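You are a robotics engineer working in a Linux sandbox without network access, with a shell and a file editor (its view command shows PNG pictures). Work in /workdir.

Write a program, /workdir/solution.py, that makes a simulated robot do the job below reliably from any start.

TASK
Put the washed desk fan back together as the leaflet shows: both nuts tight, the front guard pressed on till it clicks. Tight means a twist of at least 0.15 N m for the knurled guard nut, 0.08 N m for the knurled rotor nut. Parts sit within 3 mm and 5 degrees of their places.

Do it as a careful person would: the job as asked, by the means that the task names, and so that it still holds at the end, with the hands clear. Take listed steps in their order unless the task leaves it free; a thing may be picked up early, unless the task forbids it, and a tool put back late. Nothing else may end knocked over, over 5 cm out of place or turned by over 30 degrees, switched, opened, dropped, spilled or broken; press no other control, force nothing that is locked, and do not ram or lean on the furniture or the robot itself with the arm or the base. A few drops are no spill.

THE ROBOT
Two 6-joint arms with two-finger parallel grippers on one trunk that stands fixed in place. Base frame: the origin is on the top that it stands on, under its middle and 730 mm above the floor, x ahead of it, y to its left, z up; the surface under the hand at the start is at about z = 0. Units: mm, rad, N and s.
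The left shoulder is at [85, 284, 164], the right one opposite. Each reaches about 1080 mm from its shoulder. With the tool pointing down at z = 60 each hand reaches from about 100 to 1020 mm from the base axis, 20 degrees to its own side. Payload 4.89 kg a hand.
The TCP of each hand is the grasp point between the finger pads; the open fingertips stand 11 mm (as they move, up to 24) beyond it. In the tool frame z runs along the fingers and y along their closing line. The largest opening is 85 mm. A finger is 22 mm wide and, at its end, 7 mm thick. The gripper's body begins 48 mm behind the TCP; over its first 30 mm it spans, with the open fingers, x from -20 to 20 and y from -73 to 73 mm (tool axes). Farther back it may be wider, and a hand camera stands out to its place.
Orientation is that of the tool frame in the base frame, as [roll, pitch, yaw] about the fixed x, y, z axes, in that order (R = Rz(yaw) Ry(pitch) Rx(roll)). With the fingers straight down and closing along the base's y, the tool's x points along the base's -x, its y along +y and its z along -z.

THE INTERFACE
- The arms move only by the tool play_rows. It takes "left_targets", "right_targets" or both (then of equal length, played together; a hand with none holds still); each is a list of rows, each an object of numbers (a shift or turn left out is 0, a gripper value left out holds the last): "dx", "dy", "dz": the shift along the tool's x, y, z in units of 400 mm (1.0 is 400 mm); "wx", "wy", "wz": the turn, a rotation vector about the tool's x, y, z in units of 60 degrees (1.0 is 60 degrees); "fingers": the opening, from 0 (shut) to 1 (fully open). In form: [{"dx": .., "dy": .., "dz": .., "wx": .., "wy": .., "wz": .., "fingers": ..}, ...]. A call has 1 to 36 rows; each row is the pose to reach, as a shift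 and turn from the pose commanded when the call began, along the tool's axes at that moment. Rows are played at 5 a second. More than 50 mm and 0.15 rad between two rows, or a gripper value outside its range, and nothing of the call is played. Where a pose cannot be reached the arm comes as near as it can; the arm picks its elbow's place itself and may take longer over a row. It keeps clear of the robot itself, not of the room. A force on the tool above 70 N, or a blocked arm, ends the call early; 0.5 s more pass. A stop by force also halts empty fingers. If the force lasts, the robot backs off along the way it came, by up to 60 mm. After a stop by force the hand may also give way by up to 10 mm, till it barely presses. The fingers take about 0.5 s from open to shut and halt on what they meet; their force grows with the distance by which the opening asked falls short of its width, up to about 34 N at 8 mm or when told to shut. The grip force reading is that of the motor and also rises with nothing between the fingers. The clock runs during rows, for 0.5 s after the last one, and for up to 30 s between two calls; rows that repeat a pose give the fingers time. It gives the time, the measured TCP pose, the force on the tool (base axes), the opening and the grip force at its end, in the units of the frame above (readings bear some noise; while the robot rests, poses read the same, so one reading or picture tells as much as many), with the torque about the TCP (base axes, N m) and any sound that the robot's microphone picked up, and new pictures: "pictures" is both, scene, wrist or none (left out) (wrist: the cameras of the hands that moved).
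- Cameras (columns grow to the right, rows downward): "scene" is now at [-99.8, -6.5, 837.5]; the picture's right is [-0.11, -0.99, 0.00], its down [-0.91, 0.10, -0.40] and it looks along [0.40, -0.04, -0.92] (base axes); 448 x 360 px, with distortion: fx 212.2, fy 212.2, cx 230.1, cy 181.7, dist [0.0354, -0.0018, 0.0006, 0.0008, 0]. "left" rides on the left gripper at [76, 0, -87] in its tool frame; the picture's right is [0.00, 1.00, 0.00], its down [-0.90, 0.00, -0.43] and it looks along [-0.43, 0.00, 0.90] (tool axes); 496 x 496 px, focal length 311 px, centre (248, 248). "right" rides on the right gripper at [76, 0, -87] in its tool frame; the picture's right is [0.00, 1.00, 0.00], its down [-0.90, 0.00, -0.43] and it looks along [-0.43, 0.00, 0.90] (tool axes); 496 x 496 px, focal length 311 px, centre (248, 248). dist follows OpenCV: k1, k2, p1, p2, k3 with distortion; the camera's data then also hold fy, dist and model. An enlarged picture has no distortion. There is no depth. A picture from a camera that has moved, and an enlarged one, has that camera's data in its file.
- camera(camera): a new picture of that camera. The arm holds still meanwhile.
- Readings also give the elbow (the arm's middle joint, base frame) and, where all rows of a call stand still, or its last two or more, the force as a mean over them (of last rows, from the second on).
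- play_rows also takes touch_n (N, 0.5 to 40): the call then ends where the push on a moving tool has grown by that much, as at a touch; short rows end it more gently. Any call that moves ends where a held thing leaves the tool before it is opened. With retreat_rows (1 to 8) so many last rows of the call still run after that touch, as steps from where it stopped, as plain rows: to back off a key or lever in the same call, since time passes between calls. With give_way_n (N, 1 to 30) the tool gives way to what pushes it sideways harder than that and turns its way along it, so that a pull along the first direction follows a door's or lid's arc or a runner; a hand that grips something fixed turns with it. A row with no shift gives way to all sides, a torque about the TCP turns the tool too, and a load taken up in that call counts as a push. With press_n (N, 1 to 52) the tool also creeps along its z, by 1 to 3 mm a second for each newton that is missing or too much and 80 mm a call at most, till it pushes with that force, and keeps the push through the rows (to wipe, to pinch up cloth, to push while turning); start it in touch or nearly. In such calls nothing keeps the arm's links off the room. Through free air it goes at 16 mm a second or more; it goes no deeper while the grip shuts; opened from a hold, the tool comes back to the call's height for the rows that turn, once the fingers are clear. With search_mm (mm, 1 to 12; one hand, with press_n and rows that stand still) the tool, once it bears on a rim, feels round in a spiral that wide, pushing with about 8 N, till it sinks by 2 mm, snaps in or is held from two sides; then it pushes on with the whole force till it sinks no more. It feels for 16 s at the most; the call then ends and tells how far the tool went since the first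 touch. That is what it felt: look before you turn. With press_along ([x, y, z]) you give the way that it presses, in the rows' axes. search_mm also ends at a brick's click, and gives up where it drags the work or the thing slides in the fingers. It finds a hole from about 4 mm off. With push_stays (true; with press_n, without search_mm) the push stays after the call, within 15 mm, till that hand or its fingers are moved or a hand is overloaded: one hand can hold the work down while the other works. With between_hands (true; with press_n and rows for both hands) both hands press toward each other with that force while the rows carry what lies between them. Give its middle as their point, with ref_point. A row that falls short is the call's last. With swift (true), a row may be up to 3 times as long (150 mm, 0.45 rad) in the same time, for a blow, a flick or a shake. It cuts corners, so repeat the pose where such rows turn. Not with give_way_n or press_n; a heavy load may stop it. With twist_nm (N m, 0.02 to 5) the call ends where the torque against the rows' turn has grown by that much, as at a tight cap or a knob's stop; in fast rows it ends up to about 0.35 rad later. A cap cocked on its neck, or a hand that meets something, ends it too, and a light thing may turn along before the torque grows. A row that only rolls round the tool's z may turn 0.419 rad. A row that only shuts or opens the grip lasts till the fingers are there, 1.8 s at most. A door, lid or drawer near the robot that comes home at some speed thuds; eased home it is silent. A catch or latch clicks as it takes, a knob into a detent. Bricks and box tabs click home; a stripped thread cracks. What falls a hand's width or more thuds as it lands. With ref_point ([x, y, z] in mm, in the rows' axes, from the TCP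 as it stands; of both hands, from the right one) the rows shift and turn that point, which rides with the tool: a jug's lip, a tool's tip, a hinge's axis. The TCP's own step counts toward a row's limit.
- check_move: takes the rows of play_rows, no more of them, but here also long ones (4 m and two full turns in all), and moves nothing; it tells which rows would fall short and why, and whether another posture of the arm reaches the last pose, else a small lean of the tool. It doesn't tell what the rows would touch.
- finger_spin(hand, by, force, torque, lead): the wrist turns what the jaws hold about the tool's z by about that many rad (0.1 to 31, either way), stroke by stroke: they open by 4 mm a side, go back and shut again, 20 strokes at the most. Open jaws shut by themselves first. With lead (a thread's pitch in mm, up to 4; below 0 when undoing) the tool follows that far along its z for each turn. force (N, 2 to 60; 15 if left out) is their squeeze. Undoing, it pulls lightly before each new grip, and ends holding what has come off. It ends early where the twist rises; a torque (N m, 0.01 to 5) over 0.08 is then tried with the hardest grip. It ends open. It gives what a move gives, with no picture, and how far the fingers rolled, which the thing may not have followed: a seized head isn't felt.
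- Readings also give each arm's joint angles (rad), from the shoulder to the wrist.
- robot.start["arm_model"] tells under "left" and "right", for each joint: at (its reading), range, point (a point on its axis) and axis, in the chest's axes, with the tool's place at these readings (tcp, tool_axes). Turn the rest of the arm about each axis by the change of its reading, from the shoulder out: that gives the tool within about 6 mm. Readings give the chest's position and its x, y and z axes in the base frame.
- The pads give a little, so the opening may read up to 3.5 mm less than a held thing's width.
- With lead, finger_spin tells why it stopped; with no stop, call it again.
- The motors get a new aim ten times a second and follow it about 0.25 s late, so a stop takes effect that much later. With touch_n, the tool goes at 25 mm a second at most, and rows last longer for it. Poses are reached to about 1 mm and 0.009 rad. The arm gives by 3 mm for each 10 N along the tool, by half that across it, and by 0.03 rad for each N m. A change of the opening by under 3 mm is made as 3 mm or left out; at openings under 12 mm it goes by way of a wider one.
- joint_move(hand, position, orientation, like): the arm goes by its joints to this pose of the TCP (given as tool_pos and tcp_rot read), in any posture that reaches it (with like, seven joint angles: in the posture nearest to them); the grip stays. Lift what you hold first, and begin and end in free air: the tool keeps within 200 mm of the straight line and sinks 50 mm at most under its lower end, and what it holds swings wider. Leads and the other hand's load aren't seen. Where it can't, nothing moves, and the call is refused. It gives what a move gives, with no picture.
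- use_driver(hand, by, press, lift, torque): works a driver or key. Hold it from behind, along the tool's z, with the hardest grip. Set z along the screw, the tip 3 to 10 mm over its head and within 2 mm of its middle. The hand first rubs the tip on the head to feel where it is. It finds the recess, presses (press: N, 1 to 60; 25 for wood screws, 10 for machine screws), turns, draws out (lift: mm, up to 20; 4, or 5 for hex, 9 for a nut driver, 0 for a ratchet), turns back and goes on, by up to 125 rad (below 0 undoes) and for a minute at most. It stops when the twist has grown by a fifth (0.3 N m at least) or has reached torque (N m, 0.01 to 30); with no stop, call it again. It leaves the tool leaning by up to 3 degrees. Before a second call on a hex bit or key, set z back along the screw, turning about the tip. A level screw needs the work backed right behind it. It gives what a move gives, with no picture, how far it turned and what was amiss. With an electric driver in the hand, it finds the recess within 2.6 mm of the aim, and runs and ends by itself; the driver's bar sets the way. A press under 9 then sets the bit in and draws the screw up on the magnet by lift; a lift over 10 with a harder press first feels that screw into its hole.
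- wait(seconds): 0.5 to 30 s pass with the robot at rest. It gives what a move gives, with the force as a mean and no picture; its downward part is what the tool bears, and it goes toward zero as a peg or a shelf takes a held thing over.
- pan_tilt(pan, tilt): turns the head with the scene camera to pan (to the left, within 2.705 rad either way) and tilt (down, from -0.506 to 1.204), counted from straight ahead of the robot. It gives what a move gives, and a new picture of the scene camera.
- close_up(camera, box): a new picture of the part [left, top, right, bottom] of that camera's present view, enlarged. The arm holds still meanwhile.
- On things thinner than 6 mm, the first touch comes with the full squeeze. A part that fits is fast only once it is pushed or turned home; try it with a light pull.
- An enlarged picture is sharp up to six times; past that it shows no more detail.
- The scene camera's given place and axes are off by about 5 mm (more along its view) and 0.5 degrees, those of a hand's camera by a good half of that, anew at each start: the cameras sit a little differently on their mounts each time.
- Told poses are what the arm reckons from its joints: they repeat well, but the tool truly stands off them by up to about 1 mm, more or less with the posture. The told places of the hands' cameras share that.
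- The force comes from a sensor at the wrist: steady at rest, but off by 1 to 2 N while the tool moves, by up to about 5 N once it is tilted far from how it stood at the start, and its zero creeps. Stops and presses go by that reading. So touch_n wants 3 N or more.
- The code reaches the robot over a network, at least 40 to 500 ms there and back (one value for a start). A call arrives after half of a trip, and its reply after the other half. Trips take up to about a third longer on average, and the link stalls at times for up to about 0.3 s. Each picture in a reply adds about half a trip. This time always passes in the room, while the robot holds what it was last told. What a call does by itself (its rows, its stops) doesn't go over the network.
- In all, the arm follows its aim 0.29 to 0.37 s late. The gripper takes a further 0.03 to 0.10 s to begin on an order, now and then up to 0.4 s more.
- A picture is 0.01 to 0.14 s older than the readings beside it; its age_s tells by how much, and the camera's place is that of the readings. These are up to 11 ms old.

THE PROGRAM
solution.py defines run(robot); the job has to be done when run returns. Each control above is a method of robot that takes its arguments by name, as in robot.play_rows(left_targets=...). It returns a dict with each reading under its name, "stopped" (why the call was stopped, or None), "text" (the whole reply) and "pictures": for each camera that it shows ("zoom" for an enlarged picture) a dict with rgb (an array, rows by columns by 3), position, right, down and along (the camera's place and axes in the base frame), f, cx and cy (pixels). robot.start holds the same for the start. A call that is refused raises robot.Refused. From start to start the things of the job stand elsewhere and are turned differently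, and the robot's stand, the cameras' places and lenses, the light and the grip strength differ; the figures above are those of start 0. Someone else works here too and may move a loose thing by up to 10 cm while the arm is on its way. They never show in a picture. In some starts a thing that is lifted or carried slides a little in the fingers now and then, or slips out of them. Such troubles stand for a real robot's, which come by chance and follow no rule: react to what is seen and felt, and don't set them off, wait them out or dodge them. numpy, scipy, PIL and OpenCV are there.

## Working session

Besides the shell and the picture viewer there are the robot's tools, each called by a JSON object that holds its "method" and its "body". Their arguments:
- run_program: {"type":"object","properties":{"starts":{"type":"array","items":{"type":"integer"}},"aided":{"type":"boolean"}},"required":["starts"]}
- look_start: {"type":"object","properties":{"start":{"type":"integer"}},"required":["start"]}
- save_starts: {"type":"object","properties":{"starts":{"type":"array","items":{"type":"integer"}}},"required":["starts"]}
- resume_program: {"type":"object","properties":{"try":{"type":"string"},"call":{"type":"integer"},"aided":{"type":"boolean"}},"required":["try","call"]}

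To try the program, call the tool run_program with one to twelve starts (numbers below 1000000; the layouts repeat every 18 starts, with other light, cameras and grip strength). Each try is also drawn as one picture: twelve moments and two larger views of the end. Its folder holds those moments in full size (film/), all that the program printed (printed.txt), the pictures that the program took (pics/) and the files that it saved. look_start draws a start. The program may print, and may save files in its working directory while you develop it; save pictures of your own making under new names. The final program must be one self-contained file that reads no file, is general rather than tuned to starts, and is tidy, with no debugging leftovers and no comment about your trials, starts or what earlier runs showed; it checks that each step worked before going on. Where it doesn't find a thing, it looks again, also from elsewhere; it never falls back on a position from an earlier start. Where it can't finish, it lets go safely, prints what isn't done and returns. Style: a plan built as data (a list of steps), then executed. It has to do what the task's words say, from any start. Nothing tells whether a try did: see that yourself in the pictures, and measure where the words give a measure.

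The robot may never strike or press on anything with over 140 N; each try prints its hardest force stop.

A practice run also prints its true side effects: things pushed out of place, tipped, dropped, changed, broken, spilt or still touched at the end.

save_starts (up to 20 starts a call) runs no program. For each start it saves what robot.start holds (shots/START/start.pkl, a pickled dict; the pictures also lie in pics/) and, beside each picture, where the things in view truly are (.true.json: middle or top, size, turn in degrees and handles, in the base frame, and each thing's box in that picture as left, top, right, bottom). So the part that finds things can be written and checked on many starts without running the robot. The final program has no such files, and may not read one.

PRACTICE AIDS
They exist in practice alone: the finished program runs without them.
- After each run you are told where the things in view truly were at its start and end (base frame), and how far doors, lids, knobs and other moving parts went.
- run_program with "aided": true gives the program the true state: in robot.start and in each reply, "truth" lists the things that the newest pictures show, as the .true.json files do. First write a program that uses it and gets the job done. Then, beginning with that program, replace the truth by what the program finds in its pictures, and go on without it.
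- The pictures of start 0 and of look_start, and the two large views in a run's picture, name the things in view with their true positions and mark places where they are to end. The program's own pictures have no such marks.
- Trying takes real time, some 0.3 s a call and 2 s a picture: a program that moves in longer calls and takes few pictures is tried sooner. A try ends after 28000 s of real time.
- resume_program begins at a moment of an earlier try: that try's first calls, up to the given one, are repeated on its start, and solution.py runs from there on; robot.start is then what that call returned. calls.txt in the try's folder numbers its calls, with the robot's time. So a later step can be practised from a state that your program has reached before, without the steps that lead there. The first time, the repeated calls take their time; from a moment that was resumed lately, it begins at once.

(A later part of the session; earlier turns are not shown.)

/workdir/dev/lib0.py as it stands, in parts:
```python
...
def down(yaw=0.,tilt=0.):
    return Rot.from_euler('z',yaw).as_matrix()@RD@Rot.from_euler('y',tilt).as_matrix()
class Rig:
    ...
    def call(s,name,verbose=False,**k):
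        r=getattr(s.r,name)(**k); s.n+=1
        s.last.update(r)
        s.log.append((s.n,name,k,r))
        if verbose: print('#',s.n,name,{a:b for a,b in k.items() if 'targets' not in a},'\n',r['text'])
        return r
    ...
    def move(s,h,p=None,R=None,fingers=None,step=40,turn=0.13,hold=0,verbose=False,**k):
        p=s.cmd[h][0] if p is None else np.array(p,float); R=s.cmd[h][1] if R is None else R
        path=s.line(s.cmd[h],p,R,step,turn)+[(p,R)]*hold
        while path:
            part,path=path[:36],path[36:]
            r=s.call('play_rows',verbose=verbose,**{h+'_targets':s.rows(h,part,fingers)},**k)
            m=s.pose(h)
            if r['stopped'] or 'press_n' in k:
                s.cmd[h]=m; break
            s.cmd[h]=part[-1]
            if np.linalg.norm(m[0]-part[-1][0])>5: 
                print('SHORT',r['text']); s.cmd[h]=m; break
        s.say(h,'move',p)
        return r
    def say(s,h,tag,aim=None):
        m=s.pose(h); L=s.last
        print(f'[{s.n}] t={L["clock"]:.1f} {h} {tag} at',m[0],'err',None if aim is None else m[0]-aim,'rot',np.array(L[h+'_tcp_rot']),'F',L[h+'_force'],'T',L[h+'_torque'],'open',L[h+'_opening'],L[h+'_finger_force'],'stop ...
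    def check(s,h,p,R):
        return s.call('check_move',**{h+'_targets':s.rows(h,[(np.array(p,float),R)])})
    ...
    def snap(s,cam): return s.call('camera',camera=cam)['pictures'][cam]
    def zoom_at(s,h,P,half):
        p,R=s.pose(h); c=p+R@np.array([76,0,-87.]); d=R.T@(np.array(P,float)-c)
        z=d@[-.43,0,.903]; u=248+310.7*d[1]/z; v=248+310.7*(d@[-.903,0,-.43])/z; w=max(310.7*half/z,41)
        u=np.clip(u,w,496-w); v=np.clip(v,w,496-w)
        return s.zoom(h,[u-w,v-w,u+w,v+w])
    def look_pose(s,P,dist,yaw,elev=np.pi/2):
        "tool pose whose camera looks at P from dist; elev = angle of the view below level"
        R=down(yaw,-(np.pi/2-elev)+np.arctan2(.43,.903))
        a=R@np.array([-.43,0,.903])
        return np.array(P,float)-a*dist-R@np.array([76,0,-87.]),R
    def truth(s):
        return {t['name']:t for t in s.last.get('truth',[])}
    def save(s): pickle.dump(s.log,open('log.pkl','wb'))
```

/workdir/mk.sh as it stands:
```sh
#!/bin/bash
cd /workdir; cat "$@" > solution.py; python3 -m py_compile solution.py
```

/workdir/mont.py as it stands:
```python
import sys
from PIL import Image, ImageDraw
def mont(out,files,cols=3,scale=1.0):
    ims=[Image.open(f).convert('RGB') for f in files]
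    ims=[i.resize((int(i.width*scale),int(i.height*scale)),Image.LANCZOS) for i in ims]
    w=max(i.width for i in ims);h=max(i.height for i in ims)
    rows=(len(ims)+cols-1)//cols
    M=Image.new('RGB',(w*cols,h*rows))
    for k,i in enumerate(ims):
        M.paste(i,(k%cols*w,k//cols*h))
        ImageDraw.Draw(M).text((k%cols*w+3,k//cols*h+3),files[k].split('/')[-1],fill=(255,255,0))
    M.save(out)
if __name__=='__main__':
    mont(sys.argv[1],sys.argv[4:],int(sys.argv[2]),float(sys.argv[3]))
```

View /workdir/pics/a.png

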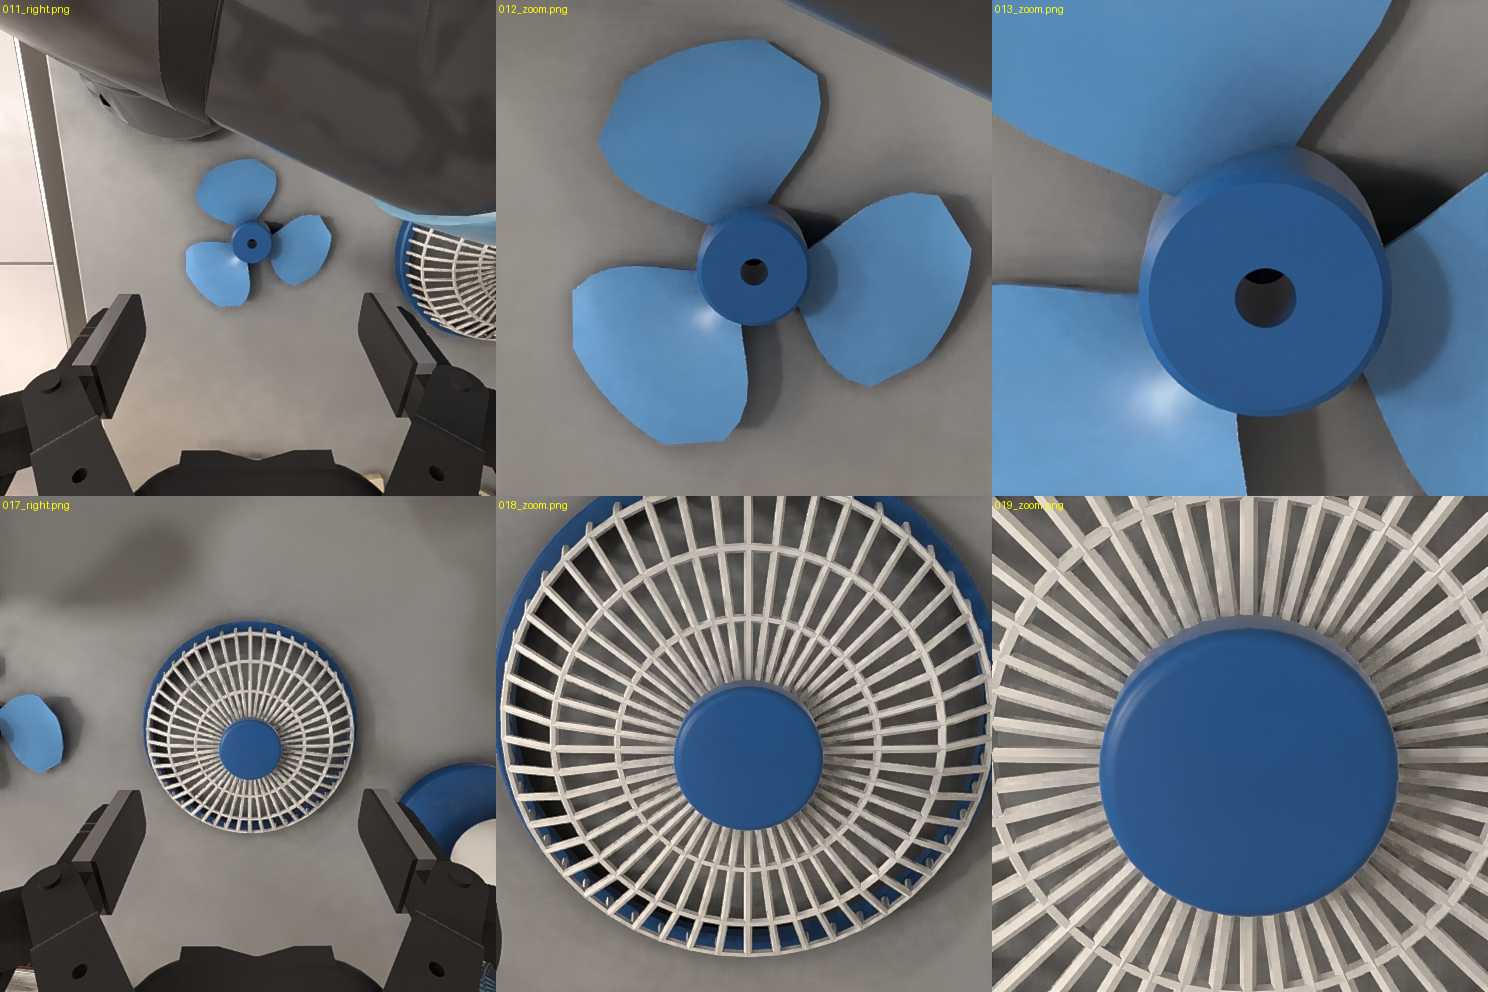

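View /workdir/pics/b.png

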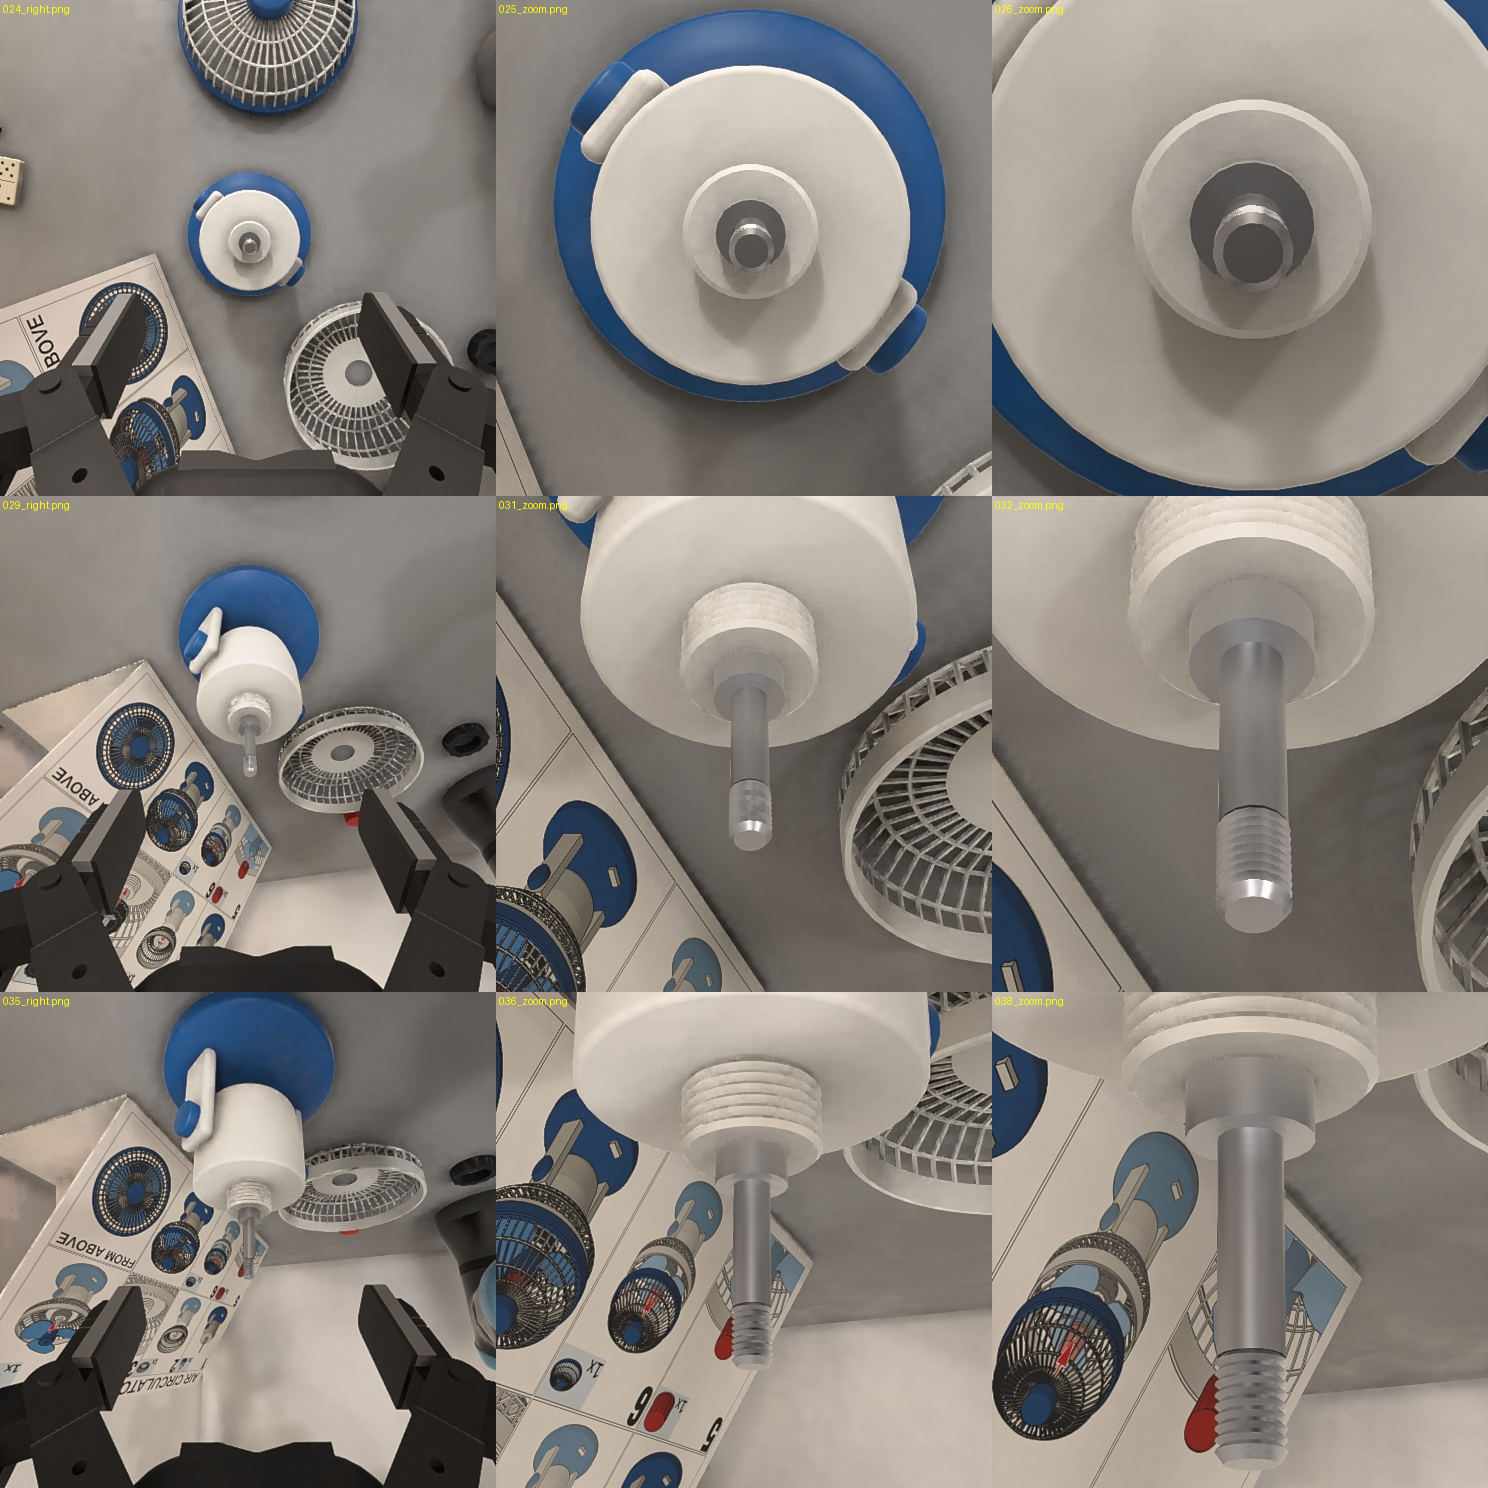

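```bash
cd /workdir; python3 -c "
from PIL import Image, ImageOps
a=Image.open('runs/004_start0/pics/038_zoom.png').crop((190,345,330,485)).resize((700,700),Image.BICUBIC).rotate(180)
b=ImageOps.autocontrast(Image.open('runs/004_start0/pics/036_zoom.png').crop((170,40,340,210)).resize((700,700),Image.BICUBIC).rotate(180))
M=Image.new('RGB',(1400,700));M.paste(a,(0,0));M.paste(b,(700,0));M.save('pics/a.png')"
cat > dev/geo.py <<'E'
import json,numpy as np
def cam(f):
    c=json.load(open(f)); return {k:(np.array(v) if isinstance(v,list) else v) for k,v in c.items()}
def ray(c,u,v): return c['along']+c['right']*(u-c['cx'])/c['f']+c['down']*(v-c['cy'])/c['f']
def tri(obs):
    A=np.zeros((3,3));b=np.zeros(3)
    for c,u,v in obs:
        d=ray(c,u,v);d/=np.linalg.norm(d);M=np.eye(3)-np.outer(d,d);A+=M;b+=M@c['position']
    return np.linalg.solve(A,b)
def depth(c,P): return (P-c['position'])@c['along']
E
python3 - <<'E'
import sys; sys.path.insert(0,'/workdir/dev')
from geo import *
np.set_printoptions(precision=1,suppress=True)
d='/workdir/runs/004_start0/pics/'
c26,c32,c38,c36,c25,c31=[cam(d+f'{n:03d}_zoom.json') for n in (26,32,38,36,25,31)]
tip=tri([(c26,261,253),(c32,262,418),(c38,260,463)]);print('tip',tip, 'dia',76*depth(c26,tip)/c26['f'],58*depth(c26,tip)/c26['f'])
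col=tri([(c26,260,223),(c32,260,163),(c38,258,143)]);print('collar top',col,124*depth(c26,col)/c26['f'])
nk=tri([(c26,260,219),(c32,260,124),(c38,258,85)]);print('neck top',nk,240*depth(c26,nk)/c26['f'])
m=tri([(c25,254,225),(c31,253,125),(c36,255,85)]);print('motor top',m,319*depth(c25,m)/c25['f'])
print('shaft dia',68*depth(c38,(tip+col)/2)/c38['f'])
c13=cam(d+'013_zoom.json'); print('hub',252*depth(c13,np.array([215,-360,26]))/c13['f'],62*depth(c13,np.array([215,-360,26]))/c13['f'])
c19=cam(d+'019_zoom.json'); print('knob',298*depth(c19,np.array([234,-133,58]))/c19['f'])
E
```

```text
tip [324.4  61.2 163.4] dia 7.567802423883013 5.77542816559493
collar top [324.3  60.5 125.9] 14.987929179111743
neck top [324.4  60.6 118.6] 29.996360312880018
motor top [324.3  59.9 101.4] 76.19638880246674
shaft dia 7.523515686056685
hub 35.2696537348372 8.67745449031709
knob 42.8394142780027
```

View /workdir/pics/a.png

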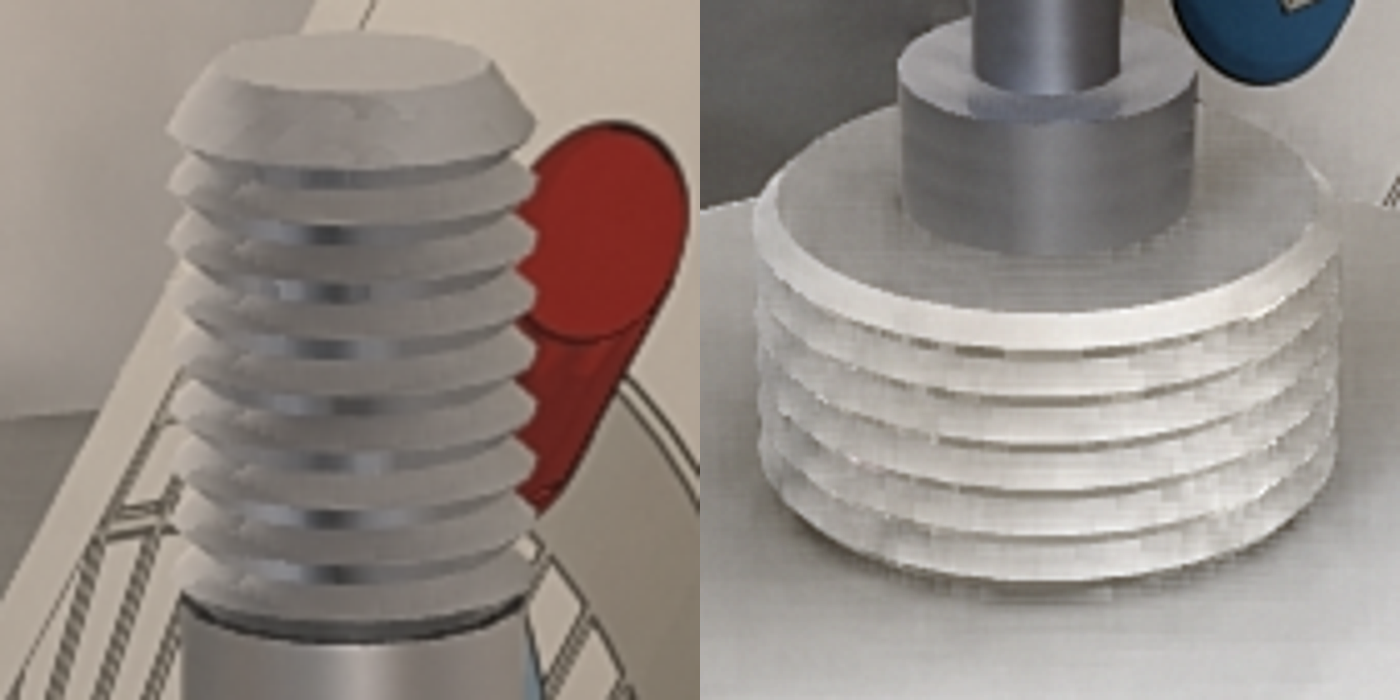

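```bash
cd /workdir; cat > dev/e2.py <<'E'
def run(robot):
    g=Rig(robot); T=g.truth()
    P={n:np.array(t['centre']) for n,t in T.items()}
    try:
        st=P['desk fan stand']; h='left'
        g.move('right',[400,-350,350])
        for name,el,half in (('white back guard',75,90),('white back guard',40,90),('knurled rotor nut',50,25),('knurled guard nut',50,32)):
            p,R=g.look_pose(P[name],230,np.radians(0 if el>60 else 90),np.radians(el))
            g.move(h,[*g.cmd[h][0][:2],320]); g.move(h,[*p[:2],320],R); g.move(h,p,R,pictures='wrist')
            g.zoom_at(h,P[name],half)
        c=P['white back guard']; R=down(0)
        q=c+[0,84,0]
        g.move(h,[*g.cmd[h][0][:2],300]); g.move(h,[*q[:2],300],R,fingers=24);g.move(h,[*q[:2],90],R,pictures='wrist'); g.move(h,[*q[:2],52],R,touch_n=8,pictures='wrist')
        g.move(h,fingers=0,hold=3,pictures='wrist'); print(g.truth().get('white back guard'))
        g.move(h,[*q[:2],250],pictures='wrist'); print(g.truth().get('white back guard'))
        t=st+[0,84,0]
        g.move(h,[*t[:2],250]); g.move(h,[*t[:2],190],pictures='both'); print(g.truth().get('white back guard'))
        g.zoom_at(h,[*st[:2],130],40)
        g.move(h,[*t[:2],150],touch_n=4,pictures='both',verbose=True); print(g.truth().get('white back guard'))
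        g.zoom_at(h,[*st[:2],120],40)
    finally: g.save()
E
./mk.sh dev/lib0.py dev/e2.py
cat > m.sh <<'E'
#!/bin/bash
# m.sh run cols scale first count
cd /workdir; d=$(ls -d runs/$1_* | head -1); f=($(ls $d/pics/*.png | grep -v '/000_')); echo ${#f[@]} pictures; python3 mont.py pics/a.png $2 $3 ${f[@]:${4:-0}:${5:-100}}
E
chmod +x m.sh
```

```text
(no output)
```

{"method": "run_program", "body": {"starts": [5], "aided": true}}

```text
start 5: the program ran to its end; ended at 48 s after 28 calls; force stops 0; side effects: df rear is still touched; picture: runs/005_start5/film.png
truly, at the start (base frame, mm): desk fan stand middle [470.0, -84.0, 83.0], turned -178.0 degrees; white back guard middle [318.0, 296.0, 20.0], turned -79.0 degrees; fan rotor middle [396.0, -298.0, 13.0], turned -72.0 degrees; knurled guard nut middle [297.0, 460.0, 7.0], turned -88.0 degrees; knurled rotor nut middle [390.0, 430.0, 10.0], turned 9.0 degrees; blue front guard middle [234.0, -63.0, 30.0], turned -72.0 degrees; leaflet middle [543.0, 344.0, 133.0], turned -88.0 degrees; domino middle [595.0, -30.0, 4.0], turned -122.0 degrees; domino middle [650.0, -15.0, 4.0], turned -82.0 degrees; domino middle [580.0, -165.0, 4.0], turned 10.0 degrees; domino middle [600.0, -100.0, 4.0], turned -69.0 degrees; harmonica middle [540.0, -315.0, 11.0], turned -98.0 degrees; domino middle [640.0, -145.0, 4.0], turned -20.0 degrees; pack of cards middle [630.0, -280.0, 10.0], turned -78.0 degrees; domino middle [655.0, -210.0, 4.0], turned 5.0 degrees; domino middle [655.0, -85.0, 4.0], turned -104.0 degrees
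truly, at the end (base frame, mm): desk fan stand middle [470.0, -84.0, 83.0], turned -178.0 degrees; white back guard middle [469.0, -84.0, 126.0], turned -81.0 degrees; fan rotor middle [396.0, -298.0, 13.0], turned -72.0 degrees; knurled guard nut middle [297.0, 460.0, 7.0], turned -88.0 degrees; knurled rotor nut middle [390.0, 430.0, 10.0], turned 9.0 degrees; blue front guard middle [234.0, -63.0, 30.0], turned -72.0 degrees; domino middle [595.0, -30.0, 4.0], turned -122.0 degrees; domino middle [600.0, -100.0, 4.0], turned -69.0 degrees; domino middle [650.0, -15.0, 4.0], turned -82.0 degrees; domino middle [580.0, -165.0, 4.0], turned 10.0 degrees; domino middle [655.0, -85.0, 4.0], turned -104.0 degrees; domino middle [640.0, -145.0, 4.0], turned -20.0 degrees; domino middle [655.0, -210.0, 4.0], turned 5.0 degrees; harmonica middle [540.0, -315.0, 11.0], turned -98.0 degrees; pack of cards middle [630.0, -280.0, 10.0], turned -78.0 degrees; leaflet middle [543.0, 344.0, 133.0], turned -88.0 degrees
8.6 left move at [317.3 379.4  52.4] err [-0.7 -0.6  0.4] rot [3.14 0.   3.14] F [-0.1, 0.7, 0.2] T [-0.05, 0.01, -0.01] open 2.9 31.2 stopped None
{'name': 'white back guard', 'centre': [315.0, 297.0, 20.0], 'size': [171.0, 171.0, 40.0], 'yaw': -81.0, 'tilt': 0, 'foot_top_z': [0.0, 40.0]}
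[23] t=40.5 left move at [317.3 379.5 249.2] err [-0.7 -0.5 -0.8] rot [3.14 0.   3.14] F [0.2, 0.4, -0.8] T [0.01, 0.02, -0.04] open 2.9 31.1 stopped None
{'name': 'white back guard', 'centre': [315.0, 297.0, 216.0], 'size': [171.0, 171.0, 40.0], 'yaw': -81.0, 'tilt': 0, 'foot_top_z': [195.0, 237.0]}
[24] t=43.8 left move at [469.5  -0.8 250.2] err [-0.5 -0.8  0.2] rot [3.14 0.   3.14] F [-0.2, 1.0, -0.6] T [-0.08, -0.02, -0.01] open 2.9 31.1 stopped None
[25] t=45.1 left move at [469.8  -0.6 189.9] err [-0.2 -0.6 -0.1] rot [3.14 0.   3.14] F [0.0, 0.2, -0.4] T [0.02, -0.02, 0.0] open 2.9 30.6 stopped None
{'name': 'white back guard', 'centre': [468.0, -83.0, 152.0], 'size': [171.0, 171.0, 40.0], 'yaw': -81.0, 'tilt': 1, 'foot_top_z': [129.0, 174.0]}
# 27 play_rows {'touch_n': 4, 'pictures': 'both'} 
 clock: 47.9
left_tool_pos: [469.7, -0.6, 160.8]
left_tcp_rot: [3.14, 0.005, -3.138]
left_force: [0.4, -0.2, -0.6]
left_torque: [0.02, -0.03, 0.01]
left_opening: 2.9
left_finger_force: 30.8
left_joint angles: [0.571, 0.281, 0.0, 1.737, 2.021, 1.574, 0.572]
left_elbow: [156.0, 350.1, 572.0]
right_tool_pos: [399.9, -349.5, 349.6]
right_tcp_rot: [-3.142, 0.0, 3.141]
right_force: [0.4, -0.1, -0.2]
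right_torque: [0.01, 0.07, 0.0]
right_opening: 85.2
right_finger_force: 0.0
right_joint angles: [-0.194, -0.412, 0.0, 1.885, 1.471, 1.571, -0.192]
right_elbow: [-104.9, -381.1, 554.1]
left joints allow a turn about the tool's z of: [3.491, -2.443]
chest position: [0.2, 0.1, 164.1]
chest axes: [[1.0, 0.0, 0.0], [0.0, 1.0, 0.0], [0.0, 0.0, 1.0]]
head pan, tilt: [0.075, 1.073]
stopped in row 1 (left hand): the force on the tool changed by as much as was asked; the commanded pose now lies on the row's line, as far along as the tool got
[27] t=47.9 left move at [469.7  -0.6 160.8] err [-0.3 -0.6 10.8] rot [ 3.14  0.01 -3.14] F [0.4, -0.2, -0.6] T [0.02, -0.03, 0.01] open 2.9 30.8 stopped stopped in row 1 (left hand): the force on the tool changed by as much as was asked; the commanded pose now lies on the row's line, as far along as the tool got
{'name': 'white back guard', 'centre': [469.0, -84.0, 126.0], 'size': [171.0, 171.0, 40.0], 'yaw': -81.0, 'tilt': 1, 'foot_top_z': [104.0, 147.0]}
```

```bash
cd /workdir; ./m.sh 005 4 0.8 0 20; grep -n "move at" runs/005_start5/printed.txt | sed -n 16,20p | cut -c1-330
```

```text
18 pictures
16:[20] t=34.2 left move at [316.7 379.4  89.8] err [-1.3 -0.6 -0.2] rot [-3.14  0.    3.14] F [-0.1, 0.5, 0.5] T [-0.06, -0.03, -0.01] open 23.7 0.0 stopped None
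17:[21] t=36.6 left move at [317.3 379.4  52.4] err [-0.7 -0.6  0.4] rot [-3.14  0.    3.14] F [-0.2, 0.7, 0.3] T [-0.07, -0.03, 0.0] open 23.7 0.1 stopped None
18:[22] t=38.6 left move at [317.3 379.4  52.4] err [-0.7 -0.6  0.4] rot [3.14 0.   3.14] F [-0.1, 0.7, 0.2] T [-0.05, 0.01, -0.01] open 2.9 31.2 stopped None
20:[23] t=40.5 left move at [317.3 379.5 249.2] err [-0.7 -0.5 -0.8] rot [3.14 0.   3.14] F [0.2, 0.4, -0.8] T [0.01, 0.02, -0.04] open 2.9 31.1 stopped None
22:[24] t=43.8 left move at [469.5  -0.8 250.2] err [-0.5 -0.8  0.2] rot [3.14 0.   3.14] F [-0.2, 1.0, -0.6] T [-0.08, -0.02, -0.01] open 2.9 31.1 stopped None
```

View /workdir/pics/a.png

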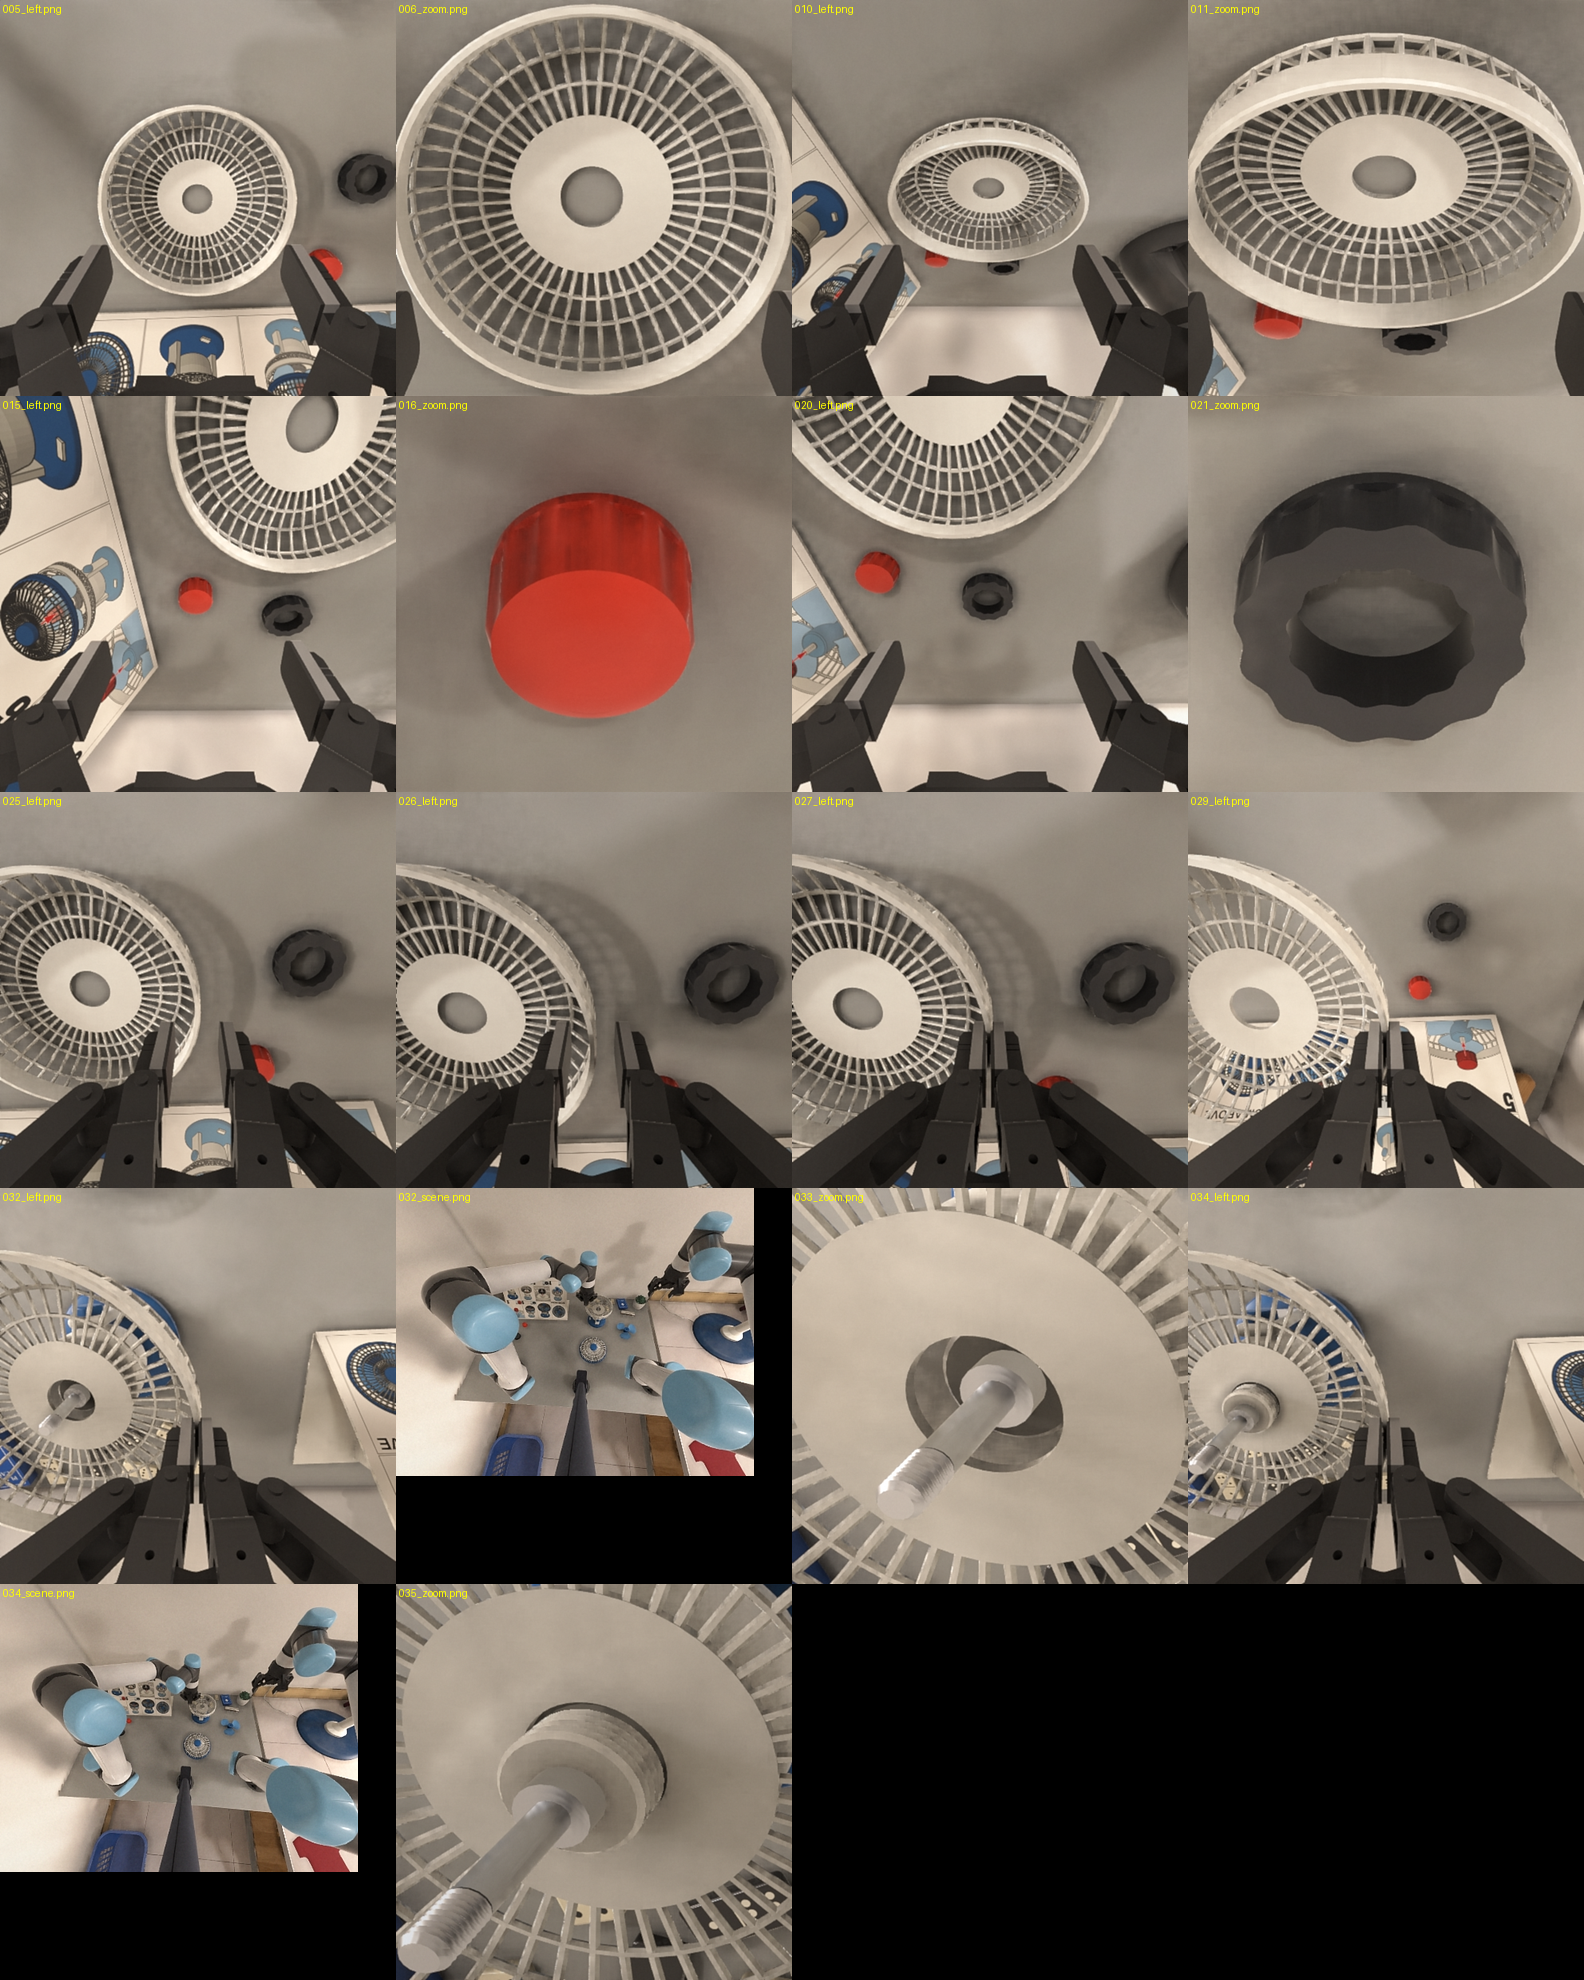

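```bash
cd /workdir; cat >> dev/lib0.py <<'E'
def short(r):
    skip=('left_joint','right_joint','left_elbow','right_elbow','chest','head pan','clock','left_t','right_t','left_f','right_f','left_o','right_o')
    return ' | '.join(l for l in r['text'].split('\n') if not l.startswith(skip))
def tt(g,*names):
    T=g.truth()
    for n in T:
        if any(k in n for k in names): print('   T',n,T[n]['centre'],T[n]['yaw'],T[n]['tilt'],T[n]['foot_top_z'],{k:v for k,v in T[n].items() if k not in('name','centre','size','yaw','tilt','foot_top_z')})
E
cat > dev/e3.py <<'E'
def run(robot):
    g=Rig(robot); h='left'
    st=np.array([470,-84.,0]); nut=np.array([297,460,0.])
    try:
        g.move(h,fingers=20,hold=3,pictures='wrist'); tt(g,'back','stand')
        g.move(h,[*g.cmd[h][0][:2],280])
        R=down(np.radians(90))
        print(g.check(h,nut+[0,0,23],R)['text'])
        g.move(h,nut+[0,0,280],R,fingers=66); g.move(h,nut+[0,0,80],R,pictures='wrist'); g.move(h,nut+[0,0,23],R,touch_n=6)
        g.move(h,fingers=0,hold=3,pictures='wrist'); tt(g,'guard nut')
        g.move(h,nut+[0,0,240],pictures='wrist'); tt(g,'guard nut')
        R=down(np.radians(-30))
        g.move(h,st+[0,0,240],R); g.move(h,st+[0,0,160],pictures='wrist'); tt(g,'guard','stand')
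        r=g.move(h,st+[0,0,125],step=2,touch_n=4,pictures='wrist'); print(short(r)); tt(g,'guard','stand')
        for k in range(4):
            r=g.call('finger_spin',hand=h,by=10,force=15,torque=0.25,lead=3); print(short(r)); g.say(h,'spin'); g.snap(h); tt(g,'guard','stand')
    finally: g.save()
E
./mk.sh dev/lib0.py dev/e3.py
```

```text
(no output)
```

{"method": "resume_program", "body": {"try": "005_start5", "call": 27, "aided": true}}

```text
start 5: the program ran to its end; ended at 82 s after 19 calls; force stops 0; side effects: df motor is still touched; picture: runs/006_start5/film.png
truly, at the start (base frame, mm): desk fan stand middle [470.0, -84.0, 83.0], turned -178.0 degrees; white back guard middle [318.0, 296.0, 20.0], turned -79.0 degrees; fan rotor middle [396.0, -298.0, 13.0], turned -72.0 degrees; knurled guard nut middle [297.0, 460.0, 7.0], turned -88.0 degrees; knurled rotor nut middle [390.0, 430.0, 10.0], turned 9.0 degrees; blue front guard middle [234.0, -63.0, 30.0], turned -72.0 degrees; leaflet middle [543.0, 344.0, 133.0], turned -88.0 degrees; domino middle [595.0, -30.0, 4.0], turned -122.0 degrees; domino middle [650.0, -15.0, 4.0], turned -82.0 degrees; domino middle [580.0, -165.0, 4.0], turned 10.0 degrees; domino middle [600.0, -100.0, 4.0], turned -69.0 degrees; harmonica middle [540.0, -315.0, 11.0], turned -98.0 degrees; domino middle [640.0, -145.0, 4.0], turned -20.0 degrees; pack of cards middle [630.0, -280.0, 10.0], turned -78.0 degrees; domino middle [655.0, -210.0, 4.0], turned 5.0 degrees; domino middle [655.0, -85.0, 4.0], turned -104.0 degrees
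truly, at the end (base frame, mm): desk fan stand middle [470.0, -84.0, 82.0], turned -178.0 degrees; white back guard middle [469.0, -84.0, 125.0], turned -81.0 degrees; fan rotor middle [396.0, -298.0, 13.0], turned -72.0 degrees; blue front guard middle [234.0, -63.0, 30.0], turned -72.0 degrees; domino middle [600.0, -100.0, 4.0], turned -69.0 degrees; domino middle [595.0, -30.0, 4.0], turned -122.0 degrees; domino middle [580.0, -165.0, 4.0], turned 10.0 degrees; domino middle [640.0, -145.0, 4.0], turned -20.0 degrees; domino middle [655.0, -85.0, 4.0], turned -104.0 degrees; domino middle [650.0, -15.0, 4.0], turned -82.0 degrees; domino middle [655.0, -210.0, 4.0], turned 5.0 degrees; harmonica middle [540.0, -315.0, 11.0], turned -98.0 degrees; pack of cards middle [630.0, -280.0, 10.0], turned -78.0 degrees; succulent middle [625.0, -400.0, 53.0], turned -90.0 degrees; leaflet middle [543.0, 344.0, 133.0], turned -88.0 degrees
0] -88.0 0 [0.0, 13.0] {}
   T blue front guard [234.0, -63.0, 30.0] -72.0 0 [0.0, 59.0] {}
left_mean force: [0.08, 0.9, 0.84] | right_mean force: [-0.28, -0.07, -0.41] | fingers rolled: 0.0 | strokes: 0 | stopped: the jaws are shut, and hold nothing
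[12] t=73.7 left spin at [471.4 -84.  188.5] err None rot [-3.14  0.01  2.62] F [0.2, 1.2, 0.3] T [-0.16, 0.03, 0.0] open 0.0 26.9 stopped the jaws are shut, and hold nothing
   T desk fan stand [470.0, -84.0, 82.0] -178.0 0 [0.0, 165.0] {}
   T white back guard [469.0, -84.0, 125.0] -81.0 0 [105.0, 145.0] {}
   T knurled guard nut [297.0, 460.0, 7.0] -88.0 0 [0.0, 13.0] {}
   T blue front guard [234.0, -63.0, 30.0] -72.0 0 [0.0, 59.0] {}
left_mean force: [0.05, 0.85, 0.16] | right_mean force: [-0.26, -0.07, -0.4] | fingers rolled: 0.0 | strokes: 0 | stopped: the jaws are shut, and hold nothing
[14] t=76.3 left spin at [471.4 -84.  188.5] err None rot [-3.14  0.01  2.62] F [0.1, 0.9, 0.2] T [-0.11, 0.01, 0.0] open 0.0 26.5 stopped the jaws are shut, and hold nothing
   T desk fan stand [470.0, -84.0, 82.0] -178.0 0 [0.0, 165.0] {}
   T white back guard [469.0, -84.0, 125.0] -81.0 0 [105.0, 145.0] {}
   T knurled guard nut [297.0, 460.0, 7.0] -88.0 0 [0.0, 13.0] {}
   T blue front guard [234.0, -63.0, 30.0] -72.0 0 [0.0, 59.0] {}
left_mean force: [0.05, 0.83, 0.18] | right_mean force: [-0.22, -0.05, -0.4] | fingers rolled: 0.0 | strokes: 0 | stopped: the jaws are shut, and hold nothing
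[16] t=79.0 left spin at [471.4 -84.  188.5] err None rot [-3.14  0.01  2.62] F [0.2, 0.7, 0.3] T [-0.11, 0.04, 0.0] open 0.0 26.5 stopped the jaws are shut, and hold nothing
   T desk fan stand [470.0, -84.0, 82.0] -178.0 0 [0.0, 165.0] {}
   T white back guard [469.0, -84.0, 125.0] -81.0 0 [105.0, 145.0] {}
   T knurled guard nut [297.0, 460.0, 7.0] -88.0 0 [0.0, 13.0] {}
   T blue front guard [234.0, -63.0, 30.0] -72.0 0 [0.0, 59.0] {}
left_mean force: [0.09, 0.83, 0.21] | right_mean force: [-0.22, -0.08, -0.4] | fingers rolled: 0.0 | strokes: 0 | stopped: the jaws are shut, and hold nothing
[18] t=81.6 left spin at [471.4 -84.  188.5] err None rot [-3.14  0.01  2.62] F [0.1, 0.8, 0.4] T [-0.11, 0.02, 0.0] open 0.0 26.6 stopped the jaws are shut, and hold nothing
   T desk fan stand [470.0, -84.0, 82.0] -178.0 0 [0.0, 165.0] {}
   T white back guard [469.0, -84.0, 125.0] -81.0 0 [105.0, 145.0] {}
   T knurled guard nut [297.0, 460.0, 7.0] -88.0 0 [0.0, 13.0] {}
   T blue front guard [234.0, -63.0, 30.0] -72.0 0 [0.0, 59.0] {}
```

```bash
cd /workdir; head -c 4500 runs/006_start5/printed.txt | cut -c1-420 | grep -v "   T" | head -50
```

```text
[1] t=50.3 left move at [470.   -0.7 161.2] err [0.2 0.  0.2] rot [-3.14 -0.   -3.14] F [-0.2, 0.4, -0.4] T [-0.08, -0.04, -0.02] open 20.0 0.0 stopped None
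[2] t=51.9 left move at [470.    0.1 280. ] err [0.2 0.8 0. ] rot [-3.14  0.   -3.14] F [-0.4, 0.5, -0.4] T [-0.07, -0.04, -0.02] open 20.0 0.1 stopped None
left hand would fall short: row 1 (row 1: the arm would meet the robot's body; short by 20.0 mm and 0.052 rad; no clear posture reaches the last pose from here; it does with the tool turned by [-0.262, 0.0, 0.0] rad about the base axes)
[4] t=55.5 left move at [298.4 460.4 278.8] err [ 1.4  0.4 -1.2] rot [ 3.14 -0.01 -1.57] F [0.4, 0.3, -0.3] T [-0.05, 0.04, -0.01] open 66.8 0.1 stopped None
[5] t=57.3 left move at [297.4 459.8  79.6] err [ 0.4 -0.2 -0.4] rot [ 3.13 -0.01 -1.58] F [0.1, 0.5, 0.1] T [-0.07, 0.01, 0.01] open 66.8 0.0 stopped None
SHORT clock: 60.1
left_tool_pos: [297.9, 460.1, 35.3]
left_tcp_rot: [3.136, -0.003, -1.576]
left_force: [0.0, 0.7, 0.3]
left_torque: [-0.09, -0.01, 0.02]
left_opening: 66.8
left_finger_force: 0.2
left_joint angles: [-0.754, -0.443, 0.0, 2.773, 2.325, 1.573, 0.812]
left_elbow: [-67.9, 290.0, 548.0]
left hand out of reach, approached as far as the arm can: row 2 (row 2: the arm would meet the robot's body; short by 13.0 mm and 0.0 rad)
right_tool_pos: [399.9, -349.6, 349.8]
right_tcp_rot: [3.142, 0.0, 3.142]
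right_force: [0.4, -0.2, -0.2]
right_torque: [0.04, 0.07, 0.0]
right_opening: 85.2
right_finger_force: 0.0
right_joint angles: [-0.194, -0.412, 0.0, 1.885, 1.473, 1.571, -0.192]
right_elbow: [-105.1, -381.0, 553.9]
left joints allow a turn about the tool's z of: [3.84, 0.0]
chest position: [0.2, 0.1, 164.1]
chest axes: [[1.0, 0.0, 0.0], [0.0, 1.0, 0.0], [0.0, 0.0, 1.0]]
head pan, tilt: [0.075, 1.073]
[6] t=60.1 left move at [297.9 460.1  35.3] err [ 0.9  0.1 12.3] rot [ 3.14 -0.   -1.58] F [0.0, 0.7, 0.3] T [-0.09, -0.01, 0.02] open 66.8 0.2 stopped None
[7] t=62.1 left move at [297.7 460.1  35.6] err [-0.2  0.   0.3] rot [ 3.14 -0.   -1.58] F [-0.3, 0.3, 0.1] T [-0.05, -0.04, 0.01] open 0.0 26.8 stopped None
[8] t=64.3 left move at [296.2 459.9 240.2] err [-0.8 -0.1  0.2] rot [ 3.14  0.   -1.58] F [0.0, 0.4, 0.0] T [-0.04, 0.0, -0.06] open 0.0 26.6 stopped None
[9] t=68.6 left move at [470.9 -84.1 240.5] err [ 0.9 -0.1  0.5] rot [ 3.14 -0.    2.62] F [-0.1, 0.2, -0.3] T [-0.06, 0.03, -0.01] open 0.0 26.4 stopped None
SHORT clock: 69.9
left_tool_pos: [471.4, -84.0, 188.3]
left_tcp_rot: [-3.136, 0.014, 2.621]
left_force: [-7.2, 8.5, 60.0]
left_torque: [-0.01, 0.34, 0.03]
left_opening: 0.0
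left_finger_force: 25.3
left_joint angles: [0.677, 0.393, 0.0, 1.51, 1.916, 1.567, 0.157]
left_elbow: [183.0, 312.0, 557.0]
right_tool_pos: [399.6, -349.5, 350.2]
right_tcp_rot: [3.142, 0.0, 3.142]
right_force: [-0.2, 0.2, -0.5]
right_torque: [-0.02, -0.01, 0.0]
right_opening: 85.2
right_finger_force: 0.1
right_joint angles: [-0.194, -0.412, 0.0, 1.885, 1.473, 1.569, -0.192]
right_elbow: [-106.0, -380.2, 554.1]
left joints allow a turn about the tool's z of: [3.142, -2.793]
chest position: [0.1, 0.1, 164.1]
```

```bash
cd /workdir; sed -i "s/print('SHORT',r\['text'\]); s.cmd\[h\]=m; break/s.cmd[h]=m; raise RuntimeError('SHORT'+r['text'])/" dev/lib0.py; cat > dev/e3.py <<'E'
def run(robot):
    g=Rig(robot); h='left'
    st=np.array([470,-84.,0]); nut=np.array([297,460,0.])
    try:
        g.move(h,fingers=20,hold=3)
        g.move(h,[*g.cmd[h][0][:2],280])
        g.move(h,nut+[0,0,280],fingers=66)
        best=None
        for y in (-150,-120,-90,-60,-30,0,30,60,90,120,150,180):
            t=g.check(h,nut+[0,0,23],down(np.radians(y)))['text']; print(y,t[:130])
            if 'every' in t and best is None: best=y
        R=down(np.radians(best))
        g.move(h,nut+[0,0,280],R,fingers=66); g.move(h,nut+[0,0,80],R,pictures='wrist'); g.move(h,nut+[0,0,23],R,touch_n=6)
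        g.move(h,fingers=0,hold=3,pictures='wrist'); tt(g,'guard nut')
        g.move(h,nut+[0,0,240],pictures='wrist'); tt(g,'guard nut')
        R=down(np.radians(-30))
        g.move(h,st+[0,0,240],R); g.move(h,st+[0,0,160],pictures='wrist'); tt(g,'guard nut','stand')
        r=g.move(h,st+[0,0,125],step=2,touch_n=4,pictures='wrist'); print(short(r)); tt(g,'guard nut','stand')
        for k in range(3):
            r=g.call('finger_spin',hand=h,by=10,force=15,torque=0.25,lead=3); print(short(r)); g.say(h,'spin'); g.snap(h); tt(g,'guard nut','back','stand')
    finally: g.save()
E
./mk.sh dev/lib0.py dev/e3.py
```

```text
(no output)
```

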